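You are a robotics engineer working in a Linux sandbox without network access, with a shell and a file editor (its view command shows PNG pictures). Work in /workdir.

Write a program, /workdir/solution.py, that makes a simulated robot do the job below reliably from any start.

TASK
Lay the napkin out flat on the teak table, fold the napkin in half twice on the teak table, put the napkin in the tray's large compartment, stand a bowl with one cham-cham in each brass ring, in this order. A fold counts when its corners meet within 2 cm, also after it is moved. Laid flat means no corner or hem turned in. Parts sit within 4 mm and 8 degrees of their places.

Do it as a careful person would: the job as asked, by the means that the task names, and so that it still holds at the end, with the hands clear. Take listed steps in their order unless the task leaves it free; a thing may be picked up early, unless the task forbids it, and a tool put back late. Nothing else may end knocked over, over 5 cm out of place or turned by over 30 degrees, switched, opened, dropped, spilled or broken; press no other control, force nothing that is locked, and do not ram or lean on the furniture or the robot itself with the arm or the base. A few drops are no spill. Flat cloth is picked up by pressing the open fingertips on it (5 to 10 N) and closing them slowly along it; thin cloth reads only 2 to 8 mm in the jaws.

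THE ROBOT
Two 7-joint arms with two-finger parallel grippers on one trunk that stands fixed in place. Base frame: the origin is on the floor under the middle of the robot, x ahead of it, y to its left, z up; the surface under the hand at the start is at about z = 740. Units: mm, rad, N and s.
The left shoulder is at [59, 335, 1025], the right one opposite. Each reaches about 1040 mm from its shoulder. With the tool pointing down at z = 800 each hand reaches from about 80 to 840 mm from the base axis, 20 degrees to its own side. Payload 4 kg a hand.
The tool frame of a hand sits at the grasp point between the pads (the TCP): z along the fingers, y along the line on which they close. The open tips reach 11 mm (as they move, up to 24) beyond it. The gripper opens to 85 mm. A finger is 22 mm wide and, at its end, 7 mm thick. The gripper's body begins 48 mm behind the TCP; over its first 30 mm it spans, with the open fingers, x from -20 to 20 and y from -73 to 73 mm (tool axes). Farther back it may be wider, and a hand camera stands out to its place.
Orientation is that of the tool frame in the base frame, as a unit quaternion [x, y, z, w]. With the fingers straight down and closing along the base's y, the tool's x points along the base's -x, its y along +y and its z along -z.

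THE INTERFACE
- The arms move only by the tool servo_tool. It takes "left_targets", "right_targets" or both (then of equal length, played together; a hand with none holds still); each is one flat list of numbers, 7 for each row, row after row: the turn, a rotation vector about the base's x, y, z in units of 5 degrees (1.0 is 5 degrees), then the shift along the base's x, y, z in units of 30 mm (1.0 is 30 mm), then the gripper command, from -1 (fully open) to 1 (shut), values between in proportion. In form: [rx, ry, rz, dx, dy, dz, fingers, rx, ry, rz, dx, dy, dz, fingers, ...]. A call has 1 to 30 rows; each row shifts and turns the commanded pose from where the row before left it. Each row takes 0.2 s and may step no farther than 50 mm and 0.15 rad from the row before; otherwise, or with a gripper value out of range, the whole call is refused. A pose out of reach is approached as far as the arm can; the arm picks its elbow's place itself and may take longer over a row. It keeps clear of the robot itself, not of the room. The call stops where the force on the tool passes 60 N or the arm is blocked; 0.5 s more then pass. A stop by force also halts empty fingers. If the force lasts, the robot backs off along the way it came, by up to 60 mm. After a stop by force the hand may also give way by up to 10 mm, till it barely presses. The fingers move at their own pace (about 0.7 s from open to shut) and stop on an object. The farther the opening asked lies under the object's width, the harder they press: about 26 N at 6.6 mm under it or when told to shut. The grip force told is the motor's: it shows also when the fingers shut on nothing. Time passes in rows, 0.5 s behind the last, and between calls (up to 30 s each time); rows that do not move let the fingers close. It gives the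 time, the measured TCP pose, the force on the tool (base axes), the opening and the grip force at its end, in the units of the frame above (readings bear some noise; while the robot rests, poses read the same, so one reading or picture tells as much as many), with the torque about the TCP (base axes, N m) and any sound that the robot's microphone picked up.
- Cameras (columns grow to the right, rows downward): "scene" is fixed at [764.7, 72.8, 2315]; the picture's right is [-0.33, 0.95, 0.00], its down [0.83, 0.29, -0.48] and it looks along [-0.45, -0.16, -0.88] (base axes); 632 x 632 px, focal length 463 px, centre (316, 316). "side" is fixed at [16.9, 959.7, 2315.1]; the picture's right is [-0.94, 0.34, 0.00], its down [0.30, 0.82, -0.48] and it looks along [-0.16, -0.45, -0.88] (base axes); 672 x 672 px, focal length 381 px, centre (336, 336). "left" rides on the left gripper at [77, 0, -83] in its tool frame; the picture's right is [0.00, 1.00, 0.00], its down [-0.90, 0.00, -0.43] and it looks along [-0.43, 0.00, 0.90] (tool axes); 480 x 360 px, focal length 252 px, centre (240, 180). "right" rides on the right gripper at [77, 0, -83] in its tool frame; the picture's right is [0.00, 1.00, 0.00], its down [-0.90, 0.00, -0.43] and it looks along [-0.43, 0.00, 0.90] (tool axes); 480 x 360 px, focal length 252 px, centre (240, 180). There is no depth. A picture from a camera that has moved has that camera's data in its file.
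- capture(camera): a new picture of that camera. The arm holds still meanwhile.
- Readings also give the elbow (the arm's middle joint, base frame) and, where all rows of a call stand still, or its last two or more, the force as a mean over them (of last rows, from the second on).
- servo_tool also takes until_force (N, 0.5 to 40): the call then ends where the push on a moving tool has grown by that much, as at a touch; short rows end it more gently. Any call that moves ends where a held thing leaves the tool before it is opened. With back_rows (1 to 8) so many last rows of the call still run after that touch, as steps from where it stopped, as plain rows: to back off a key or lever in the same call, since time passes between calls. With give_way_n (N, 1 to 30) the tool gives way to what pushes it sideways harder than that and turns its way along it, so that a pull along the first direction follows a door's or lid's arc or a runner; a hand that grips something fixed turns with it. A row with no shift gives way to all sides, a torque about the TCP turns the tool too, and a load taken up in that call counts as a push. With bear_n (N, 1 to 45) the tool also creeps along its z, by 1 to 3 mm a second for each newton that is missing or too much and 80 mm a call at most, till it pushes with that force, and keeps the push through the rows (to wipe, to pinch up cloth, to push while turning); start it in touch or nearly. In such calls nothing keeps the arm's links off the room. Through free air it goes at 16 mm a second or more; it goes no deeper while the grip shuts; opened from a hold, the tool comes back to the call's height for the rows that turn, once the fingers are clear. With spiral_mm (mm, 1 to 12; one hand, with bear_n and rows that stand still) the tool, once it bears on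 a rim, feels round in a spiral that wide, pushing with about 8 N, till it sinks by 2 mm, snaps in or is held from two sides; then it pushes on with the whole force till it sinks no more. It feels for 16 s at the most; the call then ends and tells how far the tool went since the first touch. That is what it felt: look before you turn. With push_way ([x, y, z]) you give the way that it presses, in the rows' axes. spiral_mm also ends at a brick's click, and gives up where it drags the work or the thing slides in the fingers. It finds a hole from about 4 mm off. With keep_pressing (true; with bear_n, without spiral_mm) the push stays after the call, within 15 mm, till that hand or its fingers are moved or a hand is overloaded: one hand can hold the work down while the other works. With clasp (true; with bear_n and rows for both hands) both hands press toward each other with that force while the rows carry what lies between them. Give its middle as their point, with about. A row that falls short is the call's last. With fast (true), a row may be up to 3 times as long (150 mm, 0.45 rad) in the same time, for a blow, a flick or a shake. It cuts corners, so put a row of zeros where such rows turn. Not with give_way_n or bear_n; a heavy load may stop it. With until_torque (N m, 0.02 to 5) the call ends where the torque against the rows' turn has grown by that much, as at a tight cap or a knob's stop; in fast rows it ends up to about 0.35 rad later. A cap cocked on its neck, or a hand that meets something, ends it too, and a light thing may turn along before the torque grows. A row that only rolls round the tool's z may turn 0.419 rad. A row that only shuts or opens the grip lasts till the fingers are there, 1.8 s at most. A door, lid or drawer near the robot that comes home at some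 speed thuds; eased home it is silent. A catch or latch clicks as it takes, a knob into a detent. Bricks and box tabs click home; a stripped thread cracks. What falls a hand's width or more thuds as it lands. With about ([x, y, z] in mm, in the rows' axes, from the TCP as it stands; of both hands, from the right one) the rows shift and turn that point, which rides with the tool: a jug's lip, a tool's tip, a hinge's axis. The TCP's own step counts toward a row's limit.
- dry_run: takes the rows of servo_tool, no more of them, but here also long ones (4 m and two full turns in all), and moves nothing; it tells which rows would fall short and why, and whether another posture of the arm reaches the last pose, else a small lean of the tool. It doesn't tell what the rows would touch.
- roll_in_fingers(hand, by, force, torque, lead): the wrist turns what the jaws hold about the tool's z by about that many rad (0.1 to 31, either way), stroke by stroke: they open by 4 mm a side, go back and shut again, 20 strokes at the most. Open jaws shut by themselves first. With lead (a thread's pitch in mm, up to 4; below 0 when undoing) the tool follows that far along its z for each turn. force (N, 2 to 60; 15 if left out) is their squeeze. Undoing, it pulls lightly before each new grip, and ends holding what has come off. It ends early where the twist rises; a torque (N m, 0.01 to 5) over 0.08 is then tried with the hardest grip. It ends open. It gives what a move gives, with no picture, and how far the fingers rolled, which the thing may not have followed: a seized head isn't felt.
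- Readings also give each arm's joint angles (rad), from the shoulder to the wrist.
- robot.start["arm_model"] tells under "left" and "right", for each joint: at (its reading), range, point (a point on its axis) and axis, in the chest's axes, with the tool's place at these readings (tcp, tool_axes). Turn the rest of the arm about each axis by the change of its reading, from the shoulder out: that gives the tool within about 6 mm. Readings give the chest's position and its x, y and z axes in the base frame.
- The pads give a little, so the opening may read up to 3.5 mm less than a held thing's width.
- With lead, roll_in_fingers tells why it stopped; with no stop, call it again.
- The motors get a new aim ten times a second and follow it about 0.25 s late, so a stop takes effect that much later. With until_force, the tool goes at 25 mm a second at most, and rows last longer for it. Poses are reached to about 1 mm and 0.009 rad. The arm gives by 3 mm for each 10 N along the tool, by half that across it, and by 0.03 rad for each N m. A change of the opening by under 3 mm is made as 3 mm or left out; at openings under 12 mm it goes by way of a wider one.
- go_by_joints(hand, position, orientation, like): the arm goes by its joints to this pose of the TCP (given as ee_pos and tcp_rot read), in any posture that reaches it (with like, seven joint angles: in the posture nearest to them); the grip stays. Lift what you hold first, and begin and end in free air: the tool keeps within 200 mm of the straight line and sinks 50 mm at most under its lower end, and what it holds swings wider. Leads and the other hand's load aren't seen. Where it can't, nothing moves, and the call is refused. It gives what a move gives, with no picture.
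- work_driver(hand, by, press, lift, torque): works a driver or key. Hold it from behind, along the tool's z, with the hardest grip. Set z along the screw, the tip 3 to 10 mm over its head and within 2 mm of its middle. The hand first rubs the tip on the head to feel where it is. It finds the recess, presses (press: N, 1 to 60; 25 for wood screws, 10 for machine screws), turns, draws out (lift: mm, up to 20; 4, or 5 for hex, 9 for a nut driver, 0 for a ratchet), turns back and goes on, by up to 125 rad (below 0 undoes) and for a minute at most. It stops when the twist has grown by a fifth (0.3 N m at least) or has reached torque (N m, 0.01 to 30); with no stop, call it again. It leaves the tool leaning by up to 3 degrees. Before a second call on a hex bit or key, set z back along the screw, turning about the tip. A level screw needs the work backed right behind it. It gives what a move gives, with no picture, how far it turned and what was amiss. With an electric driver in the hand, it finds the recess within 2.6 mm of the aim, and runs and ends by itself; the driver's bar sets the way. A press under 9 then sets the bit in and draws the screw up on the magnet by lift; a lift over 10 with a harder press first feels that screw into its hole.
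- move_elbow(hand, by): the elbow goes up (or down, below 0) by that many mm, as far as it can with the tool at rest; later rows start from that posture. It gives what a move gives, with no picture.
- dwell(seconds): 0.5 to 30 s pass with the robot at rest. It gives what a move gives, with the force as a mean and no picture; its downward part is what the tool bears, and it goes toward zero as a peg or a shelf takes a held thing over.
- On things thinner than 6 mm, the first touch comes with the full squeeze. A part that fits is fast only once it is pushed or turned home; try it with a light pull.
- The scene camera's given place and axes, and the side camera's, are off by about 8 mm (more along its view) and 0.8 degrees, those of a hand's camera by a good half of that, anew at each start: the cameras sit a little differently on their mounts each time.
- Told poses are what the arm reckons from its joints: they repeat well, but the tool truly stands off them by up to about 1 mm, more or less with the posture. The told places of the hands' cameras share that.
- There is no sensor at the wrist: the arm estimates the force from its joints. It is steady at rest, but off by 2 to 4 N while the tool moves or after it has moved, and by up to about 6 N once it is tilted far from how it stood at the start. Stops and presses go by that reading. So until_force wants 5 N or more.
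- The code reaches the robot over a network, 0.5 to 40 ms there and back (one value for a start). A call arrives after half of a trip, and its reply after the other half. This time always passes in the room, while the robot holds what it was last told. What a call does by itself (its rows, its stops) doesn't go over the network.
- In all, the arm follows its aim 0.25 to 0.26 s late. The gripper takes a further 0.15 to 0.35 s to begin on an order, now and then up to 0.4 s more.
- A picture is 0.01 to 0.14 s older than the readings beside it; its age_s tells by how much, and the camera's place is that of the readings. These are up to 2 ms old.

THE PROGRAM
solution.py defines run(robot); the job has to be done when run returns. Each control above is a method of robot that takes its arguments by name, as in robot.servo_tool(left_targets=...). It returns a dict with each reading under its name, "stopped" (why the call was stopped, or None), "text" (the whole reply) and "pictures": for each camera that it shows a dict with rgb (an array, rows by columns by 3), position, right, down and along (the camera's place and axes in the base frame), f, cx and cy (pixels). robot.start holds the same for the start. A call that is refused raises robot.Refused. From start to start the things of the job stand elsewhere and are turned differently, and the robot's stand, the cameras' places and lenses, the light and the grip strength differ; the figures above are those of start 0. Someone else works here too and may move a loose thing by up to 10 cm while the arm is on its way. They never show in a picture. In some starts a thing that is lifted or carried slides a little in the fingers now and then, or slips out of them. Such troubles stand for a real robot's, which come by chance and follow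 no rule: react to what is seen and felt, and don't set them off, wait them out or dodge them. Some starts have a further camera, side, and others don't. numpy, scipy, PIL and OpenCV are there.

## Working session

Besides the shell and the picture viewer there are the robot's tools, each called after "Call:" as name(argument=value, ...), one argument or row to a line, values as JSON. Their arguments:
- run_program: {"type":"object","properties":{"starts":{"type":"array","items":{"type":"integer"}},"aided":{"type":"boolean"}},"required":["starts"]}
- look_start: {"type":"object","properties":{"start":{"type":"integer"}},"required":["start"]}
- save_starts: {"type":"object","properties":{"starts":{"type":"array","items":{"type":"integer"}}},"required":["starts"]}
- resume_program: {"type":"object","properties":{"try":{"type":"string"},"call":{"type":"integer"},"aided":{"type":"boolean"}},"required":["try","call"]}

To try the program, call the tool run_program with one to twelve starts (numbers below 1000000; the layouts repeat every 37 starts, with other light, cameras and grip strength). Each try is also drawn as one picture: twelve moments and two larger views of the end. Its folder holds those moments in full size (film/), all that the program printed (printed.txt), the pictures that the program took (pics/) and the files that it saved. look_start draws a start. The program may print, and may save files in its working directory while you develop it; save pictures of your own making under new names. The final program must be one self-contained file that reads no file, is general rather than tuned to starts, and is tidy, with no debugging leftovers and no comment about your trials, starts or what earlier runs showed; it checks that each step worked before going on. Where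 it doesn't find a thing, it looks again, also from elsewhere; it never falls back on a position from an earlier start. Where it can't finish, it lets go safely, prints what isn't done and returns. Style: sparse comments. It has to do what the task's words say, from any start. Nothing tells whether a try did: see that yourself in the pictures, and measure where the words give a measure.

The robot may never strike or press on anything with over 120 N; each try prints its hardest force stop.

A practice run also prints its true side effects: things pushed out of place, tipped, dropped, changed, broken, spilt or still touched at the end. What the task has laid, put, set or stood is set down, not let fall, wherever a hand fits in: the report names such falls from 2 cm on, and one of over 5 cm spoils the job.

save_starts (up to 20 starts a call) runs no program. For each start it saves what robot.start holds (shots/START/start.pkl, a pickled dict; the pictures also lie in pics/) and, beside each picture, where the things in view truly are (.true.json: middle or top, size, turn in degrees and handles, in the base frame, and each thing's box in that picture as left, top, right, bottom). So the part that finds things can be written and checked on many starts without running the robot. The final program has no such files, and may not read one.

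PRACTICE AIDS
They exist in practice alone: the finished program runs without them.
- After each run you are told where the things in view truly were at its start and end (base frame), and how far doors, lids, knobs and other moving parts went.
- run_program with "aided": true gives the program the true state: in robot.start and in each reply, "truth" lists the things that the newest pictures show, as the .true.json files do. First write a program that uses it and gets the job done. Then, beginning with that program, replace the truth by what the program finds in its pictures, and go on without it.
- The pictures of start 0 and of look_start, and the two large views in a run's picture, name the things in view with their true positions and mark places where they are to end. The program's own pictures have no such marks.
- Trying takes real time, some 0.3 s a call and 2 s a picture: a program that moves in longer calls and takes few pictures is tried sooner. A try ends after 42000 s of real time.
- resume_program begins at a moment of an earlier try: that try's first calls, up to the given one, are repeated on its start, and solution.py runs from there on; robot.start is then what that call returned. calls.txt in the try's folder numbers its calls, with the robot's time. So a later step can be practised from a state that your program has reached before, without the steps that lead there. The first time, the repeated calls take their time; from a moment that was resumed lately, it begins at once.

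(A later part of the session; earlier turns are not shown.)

```bash
cd /workdir && cat dev/p3.py
```

```text
# ---------------------------------------------------------------- the table

class Scene:
    """What was last seen on the teak table."""

    def __init__(self, arms):
        self.arms = arms
        self.table = self.tray = self.plate = self.napkin = None
        self.bowls, self.shots, self.serving = [], [], False

    def look_pair(self, centre, spread, distance):
        self.arms.travel({hand: view(hand, np.array([centre[0], centre[1] + spread * side, TABLE]), distance, 90 * side)
                          for hand, side in SIDE.items()})
        return [self.arms.look(hand) for hand in HANDS]

    def look_at(self, hand, at, distance, yaw=None):
        """A plan of the level of this point, from a camera above it."""
        if yaw is None:
            yaw = nearest(yaws(hand, at, self.arms.pose[hand][3], 10), self.arms.pose[hand][3])
        self.arms.travel({hand: view(hand, at, distance, yaw)})
        return Plan([self.arms.look(hand)], at[2], at, 0.5 * distance, distance / 300)

    def look_wide(self, centre):
        self.shots += self.look_pair((np.clip(centre[0] - 60, 450, 640), np.clip(centre[1], -280, 330)), 300, 500)

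    def find_top(self):
        """Looks down from above the table's middle, as far as that is known, until the middle stays where it is."""
        first = [Shot(self.arms.robot.start['pictures'][hand], self.arms.offsets[hand]) for hand in HANDS]
        aim = None
        for blind in ((600, 0), (600, -250), (600, 300), (450, 0)):
            self.table = find_table(Plan(self.shots + first, TABLE, (600, 0), (500, 900), 4))
            centre = blind if self.table is None else self.table.mean(0)
            if aim is not None and norm(np.subtract(centre, aim)) < 90:
                return
            aim = centre
            self.look_wide(aim)
        if self.table is None:
            raise Trouble('the teak table cannot be found')

    def survey(self):
        self.shots = []
        for shift in ((0, 0), (-120, 50), (120, -50)):
            if self.table is None:
                self.find_top()
            else:
                self.look_wide(self.table.mean(0) + shift)
            self.arms.wall = self.table[1, 0] + 5
            near = self.table.mean(0) - (70, 0) + shift if self.napkin is None or any(shift) else self.napkin
            self.shots += self.look_pair(near, 95, 340)
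            missing = self.take_stock()
            if not missing:
                return
        raise Trouble(f'{missing} cannot be found')

    def take_stock(self):
        """Finds the things in the survey's shots; tells what is missing."""
        area = self.table.mean(0), (self.table[1] - self.table[0]) / 2 + 30, 1.5
        plan = Plan(self.shots, TRAY_RIM, *area)
        tray, plates = find_tray(plan, inside(self.table, plan.xy, 20)), find_dishes(plan, PLATE_RADIUS, inside(self.table, plan.xy, 30))
        if tray is None or not plates:
            return 'the tray' if plates else 'the plate'
        self.tray, self.plate = tray, plates[0]
        plan = Plan(self.shots, TABLE + BOWL_HEIGHT, *area)
        bowls = find_dishes(plan, BOWL_RADIUS, inside(self.table, plan.xy, 15) & ~plan.within(self.plate, 90))
        bowls = [bowl for bowl in bowls if self.serving or not inside(tray, bowl)]
        if len(bowls) < 2:
            return 'a bowl'
        self.bowls = bowls[:2]
        plan = Plan(self.shots, CLOTH, *area)
        try:
            self.napkin = Cloth(plan, self.off_dishes(plan)).centre
        except Trouble:
            return 'the napkin'

    def dishes(self):
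        return [(self.plate, PLATE_RADIUS)] + [(bowl, BOWL_RADIUS) for bowl in self.bowls]

    def off_dishes(self, plan):
        return np.all([inside(self.table, plan.xy, -20)] + [~plan.within(c, radius + 6) for c, radius in self.dishes()], 0)

    def disturbed(self, shots, cloth):
        """Whether a dish or the tray shows where there was none."""
        for z, radius, known in ((PLATE_RIM, PLATE_RADIUS, [self.plate]), (TABLE + BOWL_HEIGHT, BOWL_RADIUS, self.bowls)):
            plan = Plan(shots, z, self.napkin, 300, 1.5)
            allowed = inside(self.table, plan.xy, 20) & ~inside(self.tray, plan.xy) & (cloth.plan.at(cloth.mask, plan.xy) < 0.5)
            found = find_dishes(plan, radius, allowed & (radius == PLATE_RADIUS or ~plan.within(self.plate, 90)))
            if any(norm(nearest(known, centre) - centre) > 25 for centre in found):
                return True
        return (plan.teal & inside(self.table, plan.xy) & ~inside(self.tray, plan.xy, -25)).sum() * plan.scale ** 2 > 1500

    def look_at_napkin(self, shots=None):
        for distance in (340, 340, 440, 520, 340):
            if distance > 500:
                self.survey()
            shots = shots or self.look_pair(self.napkin, 0.28 * distance, distance)
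            with contextlib.suppress(Trouble):
                plan = Plan(shots, CLOTH, self.napkin, 260, 1.0)
                cloth = Cloth(plan, self.off_dishes(plan))
                self.napkin = cloth.centre
                if cloth.whole:
                    if self.disturbed(shots, cloth):
                        self.survey()
                    return cloth
            shots = None
        raise Trouble('the napkin cannot be seen whole')

    def floor(self, xy):
        if inside(self.tray, xy):
            return TRAY_FLOOR
        return PLATE_FLOOR if norm(xy - self.plate) < PLATE_RADIUS - 10 else TABLE

    def free(self, xy, margin):
        """Whether a place is this far from the table's edges, the dishes and the tray's walls."""
        low, high = self.tray
        compartment = np.array([(high[0] - TRAY_SIZE[1], low[1]), high])
        return (inside(self.table, xy, margin) and all(norm(xy - centre) > radius + margin for centre, radius in self.dishes())
                and (not inside(self.tray, xy, -margin) or inside(compartment, xy, margin + 6)))

    def free_spot(self, bowl, hands, near, leftmost=-np.inf):
        """The free place nearest to a point where these hands can stand and take this bowl."""
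        spots = np.mgrid[tuple(slice(low + 65, high - 65, 10) for low, high in self.table.T)].reshape(2, -1).T
        good = ~inside(self.tray, spots, -70) & (spots[:, 1] > leftmost)
        others = [dish for dish in self.dishes() if norm(dish[0] - bowl) > 30]
        for centre, radius in others + ([] if inside(self.tray, self.napkin) else [(self.napkin, 130)]):
            good &= np.linalg.norm(spots - centre, axis=1) > radius + BOWL_RADIUS + 25
        for hand in hands:
            good &= abs(np.linalg.norm(spots - SHOULDER[hand][:2], axis=1) - 485) < 205
        if not good.any():
            raise Trouble('there is no free place for a bowl')
        return nearest(spots[good], near)


def inside(box, xy, margin=0):
    return ((xy > box[0] + margin) & (xy < box[1] - margin)).all(-1)


def nearer_hand(xy):
    return 'left' if xy[1] > 0 else 'right'


# ---------------------------------------------------------------- bowls and sweets

class Server:
    """Moves the dishes and the cham-chams."""

    def __init__(self, scene):
        self.scene, self.arms = scene, scene.arms
        self.rings, self.taken_from = [], {}

    def find_bowl(self, hand, index, yaw=None):
        """Looks into a bowl and notes its place; tells how many cham-chams it holds."""
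        bowls = self.scene.bowls
        for distance in (210, 380, 210):
            rim = self.scene.floor(bowls[index]) + BOWL_HEIGHT
            plan = self.scene.look_at(hand, np.append(bowls[index], rim), distance, yaw)
            found = find_dishes(plan, BOWL_RADIUS, ~plan.within(bowls[1 - index], 50) & ~plan.within(self.scene.plate, 70))
            if found:
                moved, bowls[index] = norm(found[0] - bowls[index]), found[0]
                if moved < 25 and distance < 300:
                    plan = Plan(plan.shots, rim - 14, found[0], 60, 0.8)
                    return len(find_sweets(plan, plan.within(found[0], 19)))
        raise Trouble('a bowl is not where it was')

    def find_loose_sweet(self):
        """The hand for a cham-cham that is in no bowl, its centre and its heading."""
        scene = self.scene

        def loose(plan):
            allowed = [inside(scene.table, plan.xy)] + [~plan.within(bowl, BOWL_RADIUS + 8) for bowl in scene.bowls]
            return find_sweets(plan, np.all(allowed, 0))

        def places():
            yield scene.plate
            scene.survey()
            plan = Plan(scene.shots, TABLE + 12, scene.table.mean(0), (scene.table[1] - scene.table[0]) / 2, 1.5)
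            yield from (centre for centre, _ in loose(plan))
            yield from (scene.plate, *scene.bowls, (scene.plate + np.mean(scene.bowls, 0)) / 2)

        for place in places():
            hand = nearer_hand(place + (0, 100))
            for distance in (270, 190, 190):
                found = loose(scene.look_at(hand, np.append(place, scene.floor(place) + SWEET_HEIGHT / 2), distance))
                if not found:
                    break
                centre, along = min(found, key=lambda sweet: norm(sweet[0] - place))
                if distance < 200 and norm(centre - place) < 15:
                    return hand, centre, along
                place = centre
        raise Trouble('no loose cham-cham can be found')

    def take(self, hand, grip, squeezed, thickness):
        """Comes down round a thing, grips it and lifts it just clear of the dishes."""
        arms = self.arms
        above = leaned(hand, changed(grip, z=TABLE + 65))
        arms.move({hand: above}, {hand: changed(grip, z=grip[2] + 22), 'step': 22}, {hand: grip, 'step': 11})
        self.taken_from[hand] = grip
        arms.move({hand: changed(grip, width=squeezed), 'rows': 3}, rest=2)
        if abs(arms.width(hand) - thickness) > 4:
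            raise Trouble('the grip missed')
        lift = TABLE + CARRY - self.scene.floor(grip[:2])
        arms.move({hand: changed(grip, z=grip[2] + lift, width=squeezed), 'step': 14})

    def carry(self, hand, to):
        arms = self.arms
        thickness = arms.width(hand)
        arms.move(*(dict(leg, step=32) for leg in arms.route(arms.pose, {hand: to})), rest=2)
        if arms.width(hand) < thickness - 2:
            raise Trouble('a thing has slipped out')

    def set_down(self, hand, at):
        held = self.arms.pose[hand][6]
        self.arms.move({hand: changed(at, z=at[2] + 7, width=held), 'step': 14},
                       {hand: changed(at, width=held), 'step': 4}, rest=2)
        self.taken_from.pop(hand, None)
        self.arms.move({hand: at, 'rows': 3}, {}, {hand: changed(at, z=at[2] + 30), 'step': 15})

    def put_back(self):
        """Returns whatever a hand still holds to where it came from."""
        for hand, grip in list(self.taken_from.items()):
            del self.taken_from[hand]
            held = self.arms.pose[hand]
            if self.arms.width(hand) > held[6] + 1.5:
                height = grip[2] + TABLE + CARRY - self.scene.floor(grip[:2])
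                self.arms.move({hand: changed(held, z=height), 'step': 14})
                self.carry(hand, changed(grip, z=height, width=held[6]))
                self.set_down(hand, grip)

    def fill(self, index):
        """Sees to it that a bowl holds a cham-cham."""
        scene, arms = self.scene, self.arms
        if self.find_bowl(nearer_hand(scene.bowls[index]), index):
            return
        hand, centre, along = self.find_loose_sweet()
        bowl = scene.bowls[index]
        yaw = nearest(yaws(hand, centre, along, 180), arms.pose[hand][3])
        grip = leaned(hand, pose(centre, scene.floor(centre) + 5, yaw, 40), most=16)
        arms.travel({hand: changed(grip, z=CLEAR)})
        self.take(hand, grip, SWEET_WIDTH - 3, SWEET_WIDTH)
        yaw = nearest(yaws(hand, bowl, yaw, 10), yaw)
        self.carry(hand, leaned(hand, changed(arms.pose[hand], bowl + 45 * way(yaw) - centre) + (0, 0, 0, yaw - grip[3], 0, 0, 0)))
        plan = Plan([arms.look(hand)], scene.floor(bowl) + BOWL_HEIGHT, bowl, 90, 0.8)
        found = find_dishes(plan, BOWL_RADIUS, plan.within(bowl, 40))
        if not found:
            raise Trouble('a bowl is not where it was')
        scene.bowls[index] = found[0]
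        down = leaned(hand, pose(found[0], scene.floor(bowl) + 9.5, yaw, 34), most=16)
        self.carry(hand, changed(down, z=arms.pose[hand][2], width=arms.pose[hand][6]))
        self.set_down(hand, down)
        if not self.find_bowl(hand, index):
            raise Trouble('the cham-cham is not in the bowl')

    def bowl_grips(self, hand, index, goal):
        """Poses for taking a bowl and for standing it at the goal, leaning alike so that it stays level."""
        scene = self.scene
        others = [dish for k, dish in enumerate(scene.dishes()) if k != index + 1]

        def options(place, lean):
            for yaw in yaws(hand, place, 0, 15):
                grip = pose(place, scene.floor(place) + 15, yaw, OPEN, lean * way(yaw))
                fingers = [place + side * 46 * way(yaw + 90) for side in (1, -1)]
                free = all(norm(finger - centre) > radius + 13 for finger in fingers for centre, radius in others)
                across = not inside(scene.tray, place) or abs(way(yaw)[0]) > 0.6
                if free and across and reaches(hand, grip) and reaches(hand, changed(grip, z=grip[2] + CARRY)):
                    yield grip

        for lean in sorted(range(-15, 16, 3), key=abs):
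            pairs = list(itertools.product(options(scene.bowls[index], lean), options(goal, lean)))
            if pairs:
                return min(pairs, key=lambda pair: abs(pair[0][3] - pair[1][3]) + 0.3 * abs(pair[1][3] - 160 * SIDE[hand]))

    def held_at(self, hand):
        """How far the rim of the held bowl lies ahead of the fingertips, or None where it does not show."""
        p = self.arms.pose[hand]
        plan = Plan([self.arms.look(hand, past_fingers=True)], TABLE + CARRY + BOWL_HEIGHT, p, 60, 0.5)
        seen = plan.peaks(plan.ovals(BOWL_RADIUS, BOWL_RADIUS)[0] * plan.within(p[:2], 16), 0.3, 50)
        return (seen[0] - p[:2]) @ way(p[3]) if seen else None

    def move_bowl(self, hand, index, goal, ring=None):
        scene, arms = self.scene, self.arms
        grips = self.bowl_grips(hand, index, goal)
        if grips:
            sweets = self.find_bowl(hand, index, grips[0][3])
            grips = self.bowl_grips(hand, index, goal)
        if not grips:
            raise Trouble('a bowl cannot be gripped')
        grip, down = grips
        arms.travel({hand: changed(grip, z=CLEAR)})
        self.take(hand, grip, 68, 2 * BOWL_RADIUS)
        held, before = changed(down, z=arms.pose[hand][2], width=68), self.held_at(hand)
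        if ring is not None:
            self.carry(hand, leaned(hand, changed(held, 50 * way(held[3]))))
            found = find_rings(Plan([arms.look(hand)], RING_TOP, goal, 85, 0.5))
            if not found or norm(nearest(found, goal) - goal) > 30:
                raise Trouble('a ring is not where it was')
            goal = self.rings[ring] = nearest(found, goal)
        self.carry(hand, changed(held, goal - held[:2]))
        after = self.held_at(hand)
        slide = 0 if after is None else after - np.clip(before or 0, -5, 5)
        self.set_down(hand, changed(down, goal - slide * way(held[3]) - down[:2]))
        scene.bowls[index] = goal
        if self.find_bowl(hand, index, down[3]) < sweets:
            raise Trouble('a cham-cham has left its bowl')

    def find_places(self):
        """Notes the rings; one that a bowl hides is taken to be where it was, unless the tray has moved."""
        scene = self.scene
        middle = np.array([scene.tray[0, 0] + 55, scene.tray[:, 1].mean(), RING_TOP])
        hand = nearer_hand(middle)
        for yaw in (90, 270, 180):
            self.arms.travel({hand: view(hand, middle, 300, yaw * SIDE[hand])})
            rings = find_rings(Plan([self.arms.look(hand)], RING_TOP, middle, (110, 130), 0.6))
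            for bowl in scene.bowls:
                if inside(scene.tray, bowl) and all(norm(bowl - ring) > 50 for ring in rings):
                    rings.append(nearest([ring for ring in self.rings if norm(ring - bowl) < 25] or [bowl], bowl))
            if len(rings) == 2:
                self.rings = sorted(rings, key=lambda ring: ring[1])
                return
        raise Trouble('the rings cannot be found')

    def stand(self, index, ring):
        """Takes a bowl to a ring, by way of the table where no hand reaches both, until it sits in its middle."""
        scene = self.scene
        for _ in range(4):
            bowl, goal = scene.bowls[index], self.rings[ring]
            hands = [hand for hand in (nearer_hand(goal), OTHER[nearer_hand(goal)]) if self.bowl_grips(hand, index, goal)]
            if not hands:
                self.move_bowl(nearer_hand(bowl), index, scene.free_spot(bowl, HANDS, (bowl + goal) / 2))
                continue
            self.move_bowl(hands[0], index, goal, ring)
            if norm(scene.bowls[index] - self.rings[ring]) < 3.2:
                return
        raise Trouble('a bowl does not sit in its ring')

    def serve(self):
        scene = self.scene
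        scene.survey()
        for index in (0, 1):
            self.fill(index)
        self.find_places()
        scene.serving = True
        order = min(((0, 1), (1, 0)), key=lambda order: sum(
            np.sqrt(norm(scene.bowls[index] - ring)) for index, ring in zip(order, self.rings)))
        for ring, index in enumerate(order):
            if norm(scene.bowls[index] - self.rings[ring]) > 3.2:
                self.stand(index, ring)
        for ring, index in enumerate(order):
            sweets = self.find_bowl(nearer_hand(self.rings[ring]), index)
            if sweets != 1 or norm(scene.bowls[index] - self.rings[ring]) > 6:
                raise Trouble('a ring is not served')

    def push_plate(self, by):
        """Slides the plate to the left with shut fingers."""
        hand = 'left'
        plan = self.scene.look_at(hand, np.append(self.scene.plate, PLATE_RIM), 300, 180)
        found = find_dishes(plan, PLATE_RADIUS)
        if not found or norm(found[0] - self.scene.plate) > 15:
            raise Trouble('the plate is not where it was')
        start = leaned(hand, pose(found[0] - (0, PLATE_RADIUS + 17), TABLE + 7, 180, 0))
        end = leaned(hand, changed(start, (0, by + 9)))
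        self.arms.travel({hand: changed(start, z=CLEAR)})
        self.arms.move({hand: changed(start, z=TABLE + 35)}, {hand: start, 'step': 14}, {hand: end, 'step': 5}, {},
                       {hand: changed(end, (0, -8)), 'step': 8})
        self.scene.plate = found[0] + (0, by)
```

Call:
run_program(
  starts=[666,668,669,673,676,679,682,687,688,689,691,697],
  aided=true,
)

```text
start 666: the program ran to its end; ended at 612 s after 297 calls; force stops 0; side effects: none; picture: runs/076_start666/film.png
truly, at the start (base frame, mm): napkin middle [503.0, -54.0, 763.0], its own corners [[580.0, -128.0, 741.0], [569.0, -22.0, 741.0], [517.0, 51.0, 741.0], [397.0, -135.0, 741.0]], 28% lying open; teak table top [633.0, -42.0, 740.0], turned 90.0 degrees; tray's large compartment top [584.0, -350.0, 744.0], turned 90.0 degrees; steel katori bowl middle [538.0, 360.0, 754.0], turned -87.0 degrees; coconut cham-cham middle [681.0, 274.0, 755.0], turned 168.0 degrees; steel katori bowl middle [400.0, 164.0, 754.0], turned -166.0 degrees; coconut cham-cham middle [670.0, 220.0, 755.0], turned 168.0 degrees; teal tray middle [533.0, -350.0, 749.0], turned -90.0 degrees; sweets plate middle [675.0, 247.0, 748.0], turned 78.0 degrees
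truly, at the end (base frame, mm): napkin middle [529.0, -144.0, 746.0], its own corners [[649.0, -108.0, 767.0], [373.0, -116.0, 741.0], [393.0, -66.0, 741.0], [651.0, -109.0, 765.0]], 44% lying open; teak table top [633.0, -42.0, 740.0], turned 90.0 degrees; tray's large compartment top [584.0, -350.0, 744.0], turned 90.0 degrees; steel katori bowl middle [538.0, 360.0, 754.0], turned -87.0 degrees; coconut cham-cham middle [681.0, 274.0, 755.0], turned 168.0 degrees; steel katori bowl middle [400.0, 164.0, 754.0], turned -166.0 degrees; coconut cham-cham middle [670.0, 220.0, 755.0], turned 168.0 degrees; burner body middle [555.0, 675.0, 754.0], turned -90.0 degrees; large brass crown middle [555.0, 555.0, 747.0], turned -90.0 degrees
Trying again: the napkin does not lie as it should
Trying again: a hand fell short
Trying again: enough
Trying again: enough
Trying again: enough
Not done: the napkin is not folded twice and in the tray

start 668: the program ran to its end; ended at 400 s after 186 calls; force stops 0; side effects: none; picture: runs/076_start668/film.png
truly, at the start (base frame, mm): napkin middle [533.0, -120.0, 766.0], its own corners [[630.0, -144.0, 741.0], [563.0, -73.0, 741.0], [528.0, -30.0, 741.0], [452.0, -220.0, 741.0]], 25% lying open; teak table top [583.0, -142.0, 740.0], turned 90.0 degrees; tray's large compartment top [534.0, -450.0, 744.0], turned 90.0 degrees; steel katori bowl middle [398.0, 240.0, 754.0], turned 144.0 degrees; coconut cham-cham middle [613.0, 137.0, 755.0], turned 157.0 degrees; steel katori bowl middle [408.0, 67.0, 754.0], turned 107.0 degrees; coconut cham-cham middle [592.0, 86.0, 755.0], turned 157.0 degrees; sweets plate middle [602.0, 111.0, 748.0], turned 67.0 degrees; teal tray middle [483.0,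 -450.0, 749.0], turned -90.0 degrees
truly, at the end (base frame, mm): napkin middle [531.0, -438.0, 748.0], its own corners [[480.0, -348.0, 746.0], [472.0, -354.0, 747.0], [462.0, -354.0, 747.0], [476.0, -353.0, 745.0]], 27% lying open; teak table top [583.0, -142.0, 740.0], turned 90.0 degrees; tray's large compartment top [534.0, -450.0, 744.0], turned 90.0 degrees; steel katori bowl middle [398.0, 240.0, 754.0], turned 144.0 degrees; coconut cham-cham middle [613.0, 137.0, 755.0], turned 157.0 degrees; steel katori bowl middle [408.0, 67.0, 754.0], turned 107.0 degrees; coconut cham-cham middle [592.0, 86.0, 755.0], turned 157.0 degrees; burner body middle [505.0, 575.0, 754.0], turned -90.0 degrees; teal tray middle [483.0, -450.0, 749.0], turned -90.0 degrees; large brass crown middle [505.0, 455.0, 747.0], turned -90.0 degrees; table stove middle [585.0, 760.0, 775.0], turned -90.0 degrees

start 669: the program ran to its end; ended at 592 s after 296 calls; force stops 0; side effects: none; picture: runs/076_start669/film.png
truly, at the start (base frame, mm): napkin middle [395.0, 90.0, 767.0], its own corners [[482.0, 33.0, 741.0], [439.0, 132.0, 742.0], [392.0, 205.0, 741.0], [290.0, 13.0, 741.0]], 26% lying open; teak table top [483.0, 8.0, 740.0], turned 90.0 degrees; tray's large compartment top [434.0, -300.0, 744.0], turned 90.0 degrees; steel katori bowl middle [268.0, 448.0, 754.0], turned 66.0 degrees; coconut cham-cham middle [455.0, 315.0, 755.0], turned -176.0 degrees; steel katori bowl middle [279.0, 324.0, 754.0], turned 40.0 degrees; coconut cham-cham middle [460.0, 260.0, 755.0], turned -176.0 degrees; sweets plate middle [457.0, 288.0, 748.0], turned 94.0 degrees; teal tray middle [383.0, -300.0, 749.0], turned -90.0 degrees
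truly, at the end (base frame, mm): napkin middle [432.0, -282.0, 748.0], its own corners [[384.0, -200.0, 766.0], [386.0, -198.0, 758.0], [398.0, -217.0, 746.0], [378.0, -195.0, 761.0]], 26% lying open; teak table top [483.0, 8.0, 740.0], turned 90.0 degrees; tray's large compartment top [434.0, -300.0, 744.0], turned 90.0 degrees; steel katori bowl middle [268.0, 448.0, 754.0], turned 66.0 degrees; coconut cham-cham middle [455.0, 315.0, 755.0], turned -176.0 degrees; steel katori bowl middle [279.0, 324.0, 754.0], turned 40.0 degrees; coconut cham-cham middle [460.0, 260.0, 755.0], turned -176.0 degrees; large brass crown middle [405.0, 605.0, 747.0], turned -90.0 degrees; burner body middle [405.0, 725.0, 754.0], turned -90.0 degrees; chrome bezel middle [515.0, 572.0, 743.0], turned -90.0 degrees; blue spill dish middle [552.0, 700.0, 747.0], turned -90.0 degrees; stove knob middle [605.0, 575.0, 751.0], turned -55.0 degrees; table stove middle [485.0, 910.0, 775.0], turned -90.0 degrees; teal tray middle [383.0, -300.0, 749.0], turned -90.0 degrees
Trying again: the fingers do not hold the cloth
Trying again: the fingers do not hold the cloth
Trying again: stopped in row 3 (left hand): the held thing left the tool; the commanded pose is now the measured one

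start 673: the program ran to its end; ended at 278 s after 135 calls; force stops 0; side effects: none; picture: runs/076_start673/film.png
truly, at the start (base frame, mm): napkin middle [377.0, -29.0, 766.0], its own corners [[459.0, -96.0, 741.0], [426.0, 3.0, 741.0], [397.0, 89.0, 746.0], [271.0, -101.0, 741.0]], 27% lying open; teak table top [483.0, 8.0, 740.0], turned 90.0 degrees; tray's large compartment top [434.0, -300.0, 744.0], turned 90.0 degrees; steel katori bowl middle [256.0, 422.0, 754.0], turned -137.0 degrees; coconut cham-cham middle [427.0, 290.0, 755.0], turned 157.0 degrees; steel katori bowl middle [242.0, 170.0, 754.0], turned 152.0 degrees; coconut cham-cham middle [405.0, 239.0, 755.0], turned 157.0 degrees; sweets plate middle [416.0, 264.0, 748.0], turned 67.0 degrees; teal tray middle [383.0, -300.0, 749.0], turned -90.0 degrees; chrome bezel middle [515.0, 572.0, 743.0], turned -90.0 degrees; stove knob middle [605.0, 575.0, 751.0], turned -55.0 degrees; large brass crown middle [405.0, 605.0, 747.0], turned -90.0 degrees; blue spill dish middle [552.0, 700.0, 747.0], turned -90.0 degrees
truly, at the end (base frame, mm): napkin middle [432.0, -291.0, 747.0], its own corners [[369.0, -202.0, 747.0], [376.0, -209.0, 745.0], [377.0, -203.0, 746.0], [371.0, -203.0, 746.0]], 27% lying open; teak table top [483.0, 8.0, 740.0], turned 90.0 degrees; tray's large compartment top [434.0, -300.0, 744.0], turned 90.0 degrees; steel katori bowl middle [256.0, 422.0, 754.0], turned -137.0 degrees; coconut cham-cham middle [427.0, 290.0, 755.0], turned 157.0 degrees; steel katori bowl middle [347.0, 385.0, 754.0], turned 153.0 degrees; coconut cham-cham middle [405.0, 239.0, 755.0], turned 157.0 degrees; large brass crown middle [405.0, 605.0,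 747.0], turned -90.0 degrees; burner body middle [405.0, 725.0, 754.0], turned -90.0 degrees; chrome bezel middle [515.0, 572.0, 743.0], turned -90.0 degrees; blue spill dish middle [552.0, 700.0, 747.0], turned -90.0 degrees; stove knob middle [605.0, 575.0, 751.0], turned -55.0 degrees; table stove middle [485.0, 910.0, 775.0], turned -90.0 degrees; teal tray middle [383.0, -300.0, 749.0], turned -90.0 degrees

start 676: the program ran to its end; ended at 301 s after 134 calls; force stops 0; side effects: none; picture: runs/076_start676/film.png
truly, at the start (base frame, mm): napkin middle [405.0, -20.0, 762.0], its own corners [[484.0, -97.0, 741.0], [465.0, 8.0, 741.0], [429.0, 71.0, 746.0], [280.0, -63.0, 741.0]], 28% lying open; teak table top [533.0, -42.0, 740.0], turned 90.0 degrees; tray's large compartment top [484.0, -350.0, 744.0], turned 90.0 degrees; steel katori bowl middle [297.0, 330.0, 754.0], turned 173.0 degrees; coconut cham-cham middle [468.0, 271.0, 755.0], turned -164.0 degrees; steel katori bowl middle [323.0, 212.0, 754.0], turned -163.0 degrees; coconut cham-cham middle [484.0, 219.0, 755.0], turned -164.0 degrees; sweets plate middle [476.0, 245.0, 748.0], turned 106.0 degrees; teal tray middle [433.0, -350.0, 749.0], turned -90.0 degrees; chrome bezel middle [565.0, 522.0, 743.0], turned -90.0 degrees; large brass crown middle [455.0, 555.0, 747.0], turned -90.0 degrees; stove knob middle [655.0, 525.0, 751.0], turned -55.0 degrees
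truly, at the end (base frame, mm): napkin middle [480.0, -332.0, 748.0], its own corners [[422.0, -248.0, 746.0], [434.0, -248.0, 746.0], [438.0, -248.0, 746.0], [422.0, -248.0, 745.0]], 27% lying open; teak table top [533.0, -42.0, 740.0], turned 90.0 degrees; tray's large compartment top [484.0, -350.0, 744.0], turned 90.0 degrees; steel katori bowl middle [297.0, 330.0, 754.0], turned 173.0 degrees; coconut cham-cham middle [468.0, 271.0, 755.0], turned -164.0 degrees; steel katori bowl middle [323.0, 212.0, 754.0], turned -163.0 degrees; coconut cham-cham middle [484.0, 219.0, 755.0], turned -164.0 degrees; burner body middle [455.0, 675.0, 754.0], turned -90.0 degrees; large brass crown middle [455.0, 555.0, 747.0], turned -90.0 degrees; chrome bezel middle [565.0, 522.0, 743.0], turned -90.0 degrees; teal tray middle [433.0, -350.0, 749.0], turned -90.0 degrees; blue spill dish middle [602.0, 650.0, 747.0], turned -90.0 degrees; table stove middle [535.0, 860.0, 775.0], turned -90.0 degrees
Trying again: a move was refused: it found no way there; nothing moved

start 679: the program ran to its end; ended at 284 s after 136 calls; force stops 0; side effects: none; picture: runs/076_start679/film.png
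truly, at the start (base frame, mm): napkin middle [624.0, 314.0, 763.0], its own corners [[704.0, 241.0, 741.0], [688.0, 343.0, 740.0], [637.0, 405.0, 741.0], [510.0, 240.0, 741.0]], 30% lying open; teak table top [683.0, 308.0, 740.0], turned 90.0 degrees; tray's large compartment top [634.0, 0.0, 744.0], turned 90.0 degrees; steel katori bowl middle [487.0, 676.0, 754.0], turned 100.0 degrees; coconut cham-cham middle [716.0, 561.0, 755.0], turned -155.0 degrees; steel katori bowl middle [477.0, 558.0, 754.0], turned 179.0 degrees; coconut cham-cham middle [739.0, 511.0, 755.0], turned -155.0 degrees; teal tray middle [583.0, 0.0, 749.0], turned -90.0 degrees
truly, at the end (base frame, mm): napkin middle [629.0, 6.0, 748.0], its own corners [[566.0, 95.0, 745.0], [579.0, 93.0, 745.0], [587.0, 102.0, 746.0], [563.0, 84.0, 745.0]], 27% lying open; teak table top [683.0, 308.0, 740.0], turned 90.0 degrees; tray's large compartment top [634.0, 0.0, 744.0], turned 90.0 degrees; steel katori bowl middle [487.0, 676.0, 754.0], turned 100.0 degrees; coconut cham-cham middle [716.0, 561.0, 755.0], turned -155.0 degrees; steel katori bowl middle [477.0, 558.0, 754.0], turned 179.0 degrees; coconut cham-cham middle [739.0, 511.0, 755.0], turned -155.0 degrees

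start 682: the program ran to its end; ended at 353 s after 171 calls; force stops 0; side effects: none; picture: runs/076_start682/film.png
truly, at the start (base frame, mm): napkin middle [612.0, -25.0, 766.0], its own corners [[711.0, -35.0, 741.0], [630.0, 43.0, 741.0], [583.0, 67.0, 741.0], [544.0, -122.0, 741.0]], 22% lying open; teak table top [683.0, 8.0, 740.0], turned 90.0 degrees; tray's large compartment top [634.0, -300.0, 744.0], turned 90.0 degrees; steel katori bowl middle [502.0, 352.0, 754.0], turned -169.0 degrees; coconut cham-cham middle [660.0, 222.0, 755.0], turned 180.0 degrees; steel katori bowl middle [510.0, 217.0, 754.0], turned 167.0 degrees; coconut cham-cham middle [660.0, 167.0, 755.0], turned 180.0 degrees; sweets plate middle [660.0, 195.0, 748.0], turned 90.0 degrees; teal tray middle [583.0, -300.0, 749.0], turned -90.0 degrees
truly, at the end (base frame, mm): napkin middle [634.0, -289.0, 748.0], its own corners [[587.0, -198.0, 747.0], [567.0, -212.0, 752.0], [573.0, -201.0, 754.0], [572.0, -210.0, 746.0]], 27% lying open; teak table top [683.0, 8.0, 740.0], turned 90.0 degrees; tray's large compartment top [634.0, -300.0, 744.0], turned 90.0 degrees; steel katori bowl middle [502.0, 352.0, 754.0], turned -169.0 degrees; coconut cham-cham middle [661.0, 255.0, 755.0], turned -180.0 degrees; steel katori bowl middle [510.0, 217.0, 754.0], turned 167.0 degrees; coconut cham-cham middle [661.0, 200.0, 755.0], turned -180.0 degrees; large brass crown middle [605.0, 605.0, 747.0], turned -90.0 degrees; burner body middle [605.0, 725.0, 754.0], turned -90.0 degrees

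start 687: the program ran to its end; ended at 589 s after 288 calls; force stops 0; side effects: none; picture: runs/076_start687/film.png
truly, at the start (base frame, mm): napkin middle [410.0, -228.0, 764.0], its own corners [[496.0, -292.0, 741.0], [470.0, -189.0, 741.0], [443.0, -129.0, 741.0], [284.0, -282.0, 741.0]], 26% lying open; teak table top [533.0, -242.0, 740.0], turned 90.0 degrees; tray's large compartment top [484.0, -550.0, 744.0], turned 90.0 degrees; steel katori bowl middle [335.0, 143.0, 754.0], turned 150.0 degrees; coconut cham-cham middle [548.0, 109.0, 755.0], turned 150.0 degrees; steel katori bowl middle [364.0, -7.0, 754.0], turned -150.0 degrees; coconut cham-cham middle [521.0, 61.0, 755.0], turned 150.0 degrees; teal tray middle [433.0, -550.0, 749.0], turned -90.0 degrees; sweets plate middle [535.0, 85.0, 748.0], turned 60.0 degrees
truly, at the end (base frame, mm): napkin middle [480.0, -266.0, 745.0], its own corners [[355.0, -104.0, 741.0], [328.0, -411.0, 743.0], [549.0, -406.0, 741.0], [591.0, -147.0, 740.0]], 76% lying open; teak table top [533.0, -242.0, 740.0], turned 90.0 degrees; tray's large compartment top [484.0, -550.0, 744.0], turned 90.0 degrees; steel katori bowl middle [335.0, 143.0, 754.0], turned 150.0 degrees; coconut cham-cham middle [548.0, 109.0, 755.0], turned 150.0 degrees; steel katori bowl middle [364.0, -7.0, 754.0], turned -150.0 degrees; coconut cham-cham middle [521.0, 61.0, 755.0], turned 150.0 degrees; teal tray middle [433.0, -550.0, 749.0], turned -90.0 degrees; table stove middle [535.0, 660.0, 775.0], turned -90.0 degrees; burner body middle [455.0, 475.0, 754.0], turned -90.0 degrees; large brass crown middle [455.0, 355.0, 747.0], turned -90.0 degrees
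Trying again: the napkin does not lie as it should
Trying again: a hand fell short
Trying again: a hand fell short
Trying again: enough
Not done: the napkin is not folded twice and in the tray

start 688: the program ran to its end; ended at 625 s after 305 calls; force stops 0; side effects: none; picture: runs/076_start688/film.png
truly, at the start (base frame, mm): napkin middle [686.0, -104.0, 767.0], its own corners [[774.0, -157.0, 741.0], [722.0, -62.0, 740.0], [677.0, -6.0, 741.0], [586.0, -186.0, 748.0]], 24% lying open; teak table top [733.0, -142.0, 740.0], turned 90.0 degrees; tray's large compartment top [684.0, -450.0, 744.0], turned 90.0 degrees; steel katori bowl middle [515.0, 267.0, 754.0], turned -65.0 degrees; coconut cham-cham middle [675.0, 169.0, 755.0], turned -162.0 degrees; steel katori bowl middle [504.0, 80.0, 754.0], turned 83.0 degrees; coconut cham-cham middle [692.0, 117.0, 755.0], turned -162.0 degrees; sweets plate middle [684.0, 143.0, 748.0], turned 108.0 degrees; teal tray middle [633.0, -450.0, 749.0], turned -90.0 degrees; large brass crown middle [655.0, 455.0, 747.0], turned -90.0 degrees; chrome bezel middle [765.0, 422.0, 743.0], turned -90.0 degrees
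truly, at the end (base frame, mm): napkin middle [666.0, -447.0, 750.0], its own corners [[588.0, -364.0, 745.0], [584.0, -366.0, 750.0], [592.0, -431.0, 745.0], [602.0, -379.0, 745.0]], 27% lying open; teak table top [733.0, -142.0, 740.0], turned 90.0 degrees; tray's large compartment top [684.0, -450.0, 744.0], turned 90.0 degrees; steel katori bowl middle [515.0, 267.0, 754.0], turned -65.0 degrees; coconut cham-cham middle [675.0, 169.0, 755.0], turned -162.0 degrees; steel katori bowl middle [504.0, 80.0, 754.0], turned 83.0 degrees; coconut cham-cham middle [692.0, 117.0, 755.0], turned -162.0 degrees
Trying again: the napkin does not lie as it should
Trying again: the fingers do not hold the cloth
Trying again: the fingers do not hold the cloth

start 689: the program ran to its end; ended at 268 s after 130 calls; force stops 0; side effects: none; picture: runs/076_start689/film.png
truly, at the start (base frame, mm): napkin middle [549.0, 280.0, 767.0], its own corners [[641.0, 223.0, 741.0], [594.0, 319.0, 741.0], [543.0, 412.0, 741.0], [447.0, 202.0, 741.0]], 29% lying open; teak table top [683.0, 208.0, 740.0], turned 90.0 degrees; tray's large compartment top [634.0, -100.0, 744.0], turned 90.0 degrees; steel katori bowl middle [483.0, 599.0, 754.0], turned 121.0 degrees; coconut cham-cham middle [676.0, 520.0, 755.0], turned 166.0 degrees; steel katori bowl middle [458.0, 464.0, 754.0], turned -112.0 degrees; coconut cham-cham middle [663.0, 467.0, 755.0], turned 166.0 degrees; sweets plate middle [669.0, 494.0, 748.0], turned 76.0 degrees; large brass crown middle [605.0, 805.0, 747.0], turned -90.0 degrees; chrome bezel middle [715.0, 772.0, 743.0], turned -90.0 degrees; teal tray middle [583.0, -100.0, 749.0], turned -90.0 degrees; stove knob middle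 [805.0, 775.0, 751.0], turned -55.0 degrees
truly, at the end (base frame, mm): napkin middle [636.0, -73.0, 748.0], its own corners [[584.0, 17.0, 762.0], [581.0, 2.0, 745.0], [582.0, 2.0, 746.0], [585.0, 2.0, 749.0]], 26% lying open; teak table top [683.0, 208.0, 740.0], turned 90.0 degrees; tray's large compartment top [634.0, -100.0, 744.0], turned 90.0 degrees; steel katori bowl middle [483.0, 599.0, 754.0], turned 121.0 degrees; coconut cham-cham middle [676.0, 520.0, 755.0], turned 166.0 degrees; steel katori bowl middle [458.0, 464.0, 754.0], turned -112.0 degrees; coconut cham-cham middle [663.0, 467.0, 755.0], turned 166.0 degrees

start 691: the program ran to its end; ended at 459 s after 217 calls; force stops 0; side effects: none; picture: runs/076_start691/film.png
truly, at the start (base frame, mm): napkin middle [337.0, -46.0, 763.0], its own corners [[424.0, -115.0, 741.0], [403.0, -17.0, 741.0], [369.0, 60.0, 741.0], [213.0, -90.0, 741.0]], 27% lying open; teak table top [483.0, -42.0, 740.0], turned 90.0 degrees; tray's large compartment top [434.0, -350.0, 744.0], turned 90.0 degrees; steel katori bowl middle [318.0, 373.0, 754.0], turned 28.0 degrees; coconut cham-cham middle [537.0, 253.0, 755.0], turned -162.0 degrees; steel katori bowl middle [315.0, 255.0, 754.0], turned -178.0 degrees; coconut cham-cham middle [554.0, 201.0, 755.0], turned -162.0 degrees; sweets plate middle [546.0, 227.0, 748.0], turned 108.0 degrees; teal tray middle [383.0, -350.0, 749.0], turned -90.0 degrees; chrome bezel middle [515.0, 522.0, 743.0], turned -90.0 degrees; stove knob middle [605.0, 525.0, 751.0], turned -55.0 degrees; large brass crown middle [405.0, 555.0, 747.0], turned -90.0 degrees
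truly, at the end (base frame, mm): napkin middle [433.0, -349.0, 747.0], its own corners [[371.0, -270.0, 745.0], [371.0, -265.0, 748.0], [371.0, -261.0, 750.0], [365.0, -272.0, 747.0]], 26% lying open; teak table top [483.0, -42.0, 740.0], turned 90.0 degrees; tray's large compartment top [434.0, -350.0, 744.0], turned 90.0 degrees; steel katori bowl middle [318.0, 373.0, 754.0], turned 28.0 degrees; coconut cham-cham middle [537.0, 253.0, 755.0], turned -162.0 degrees; steel katori bowl middle [315.0, 255.0, 754.0], turned -178.0 degrees; coconut cham-cham middle [554.0, 201.0, 755.0], turned -162.0 degrees; burner body middle [405.0, 675.0, 754.0], turned -90.0 degrees; large brass crown middle [405.0, 555.0, 747.0], turned -90.0 degrees; chrome bezel middle [515.0, 522.0, 743.0], turned -90.0 degrees; blue spill dish middle [552.0, 650.0, 747.0], turned -90.0 degrees; table stove middle [485.0, 860.0, 775.0], turned -90.0 degrees; teal tray middle [383.0, -350.0, 749.0], turned -90.0 degrees; stove knob middle [605.0, 525.0, 751.0], turned -55.0 degrees
Trying again: the fingers do not hold the cloth
Trying again: the napkin does not lie as it should

start 697: the program ran to its end; ended at 319 s after 149 calls; force stops 0; side effects: none; picture: runs/076_start697/film.png
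truly, at the start (base frame, mm): napkin middle [498.0, -52.0, 763.0], its own corners [[601.0, -88.0, 741.0], [538.0, -1.0, 741.0], [491.0, 64.0, 752.0], [403.0, -151.0, 741.0]], 30% lying open; teak table top [633.0, -42.0, 740.0], turned 90.0 degrees; tray's large compartment top [584.0, -350.0, 744.0], turned 90.0 degrees; steel katori bowl middle [430.0, 264.0, 754.0], turned 78.0 degrees; coconut cham-cham middle [623.0, 295.0, 755.0], turned 173.0 degrees; steel katori bowl middle [445.0, 149.0, 754.0], turned 6.0 degrees; coconut cham-cham middle [615.0, 241.0, 755.0], turned 173.0 degrees; sweets plate middle [619.0, 268.0, 748.0], turned 83.0 degrees; teal tray middle [533.0, -350.0, 749.0], turned -90.0 degrees; large brass crown middle [555.0, 555.0, 747.0], turned -90.0 degrees; chrome bezel middle [665.0, 522.0, 743.0], turned -90.0 degrees
truly, at the end (base frame, mm): napkin middle [578.0, -356.0, 747.0], its own corners [[516.0, -269.0, 750.0], [499.0, -290.0, 745.0], [501.0, -277.0, 747.0], [519.0, -274.0, 748.0]], 26% lying open; teak table top [633.0, -42.0, 740.0], turned 90.0 degrees; tray's large compartment top [584.0, -350.0, 744.0], turned 90.0 degrees; steel katori bowl middle [430.0, 264.0, 754.0], turned 78.0 degrees; coconut cham-cham middle [623.0, 295.0, 755.0], turned 173.0 degrees; steel katori bowl middle [445.0, 149.0, 754.0], turned 6.0 degrees; coconut cham-cham middle [615.0, 241.0, 755.0], turned 173.0 degrees; burner body middle [555.0, 675.0, 754.0], turned -90.0 degrees; large brass crown middle [555.0, 555.0, 747.0], turned -90.0 degrees
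```

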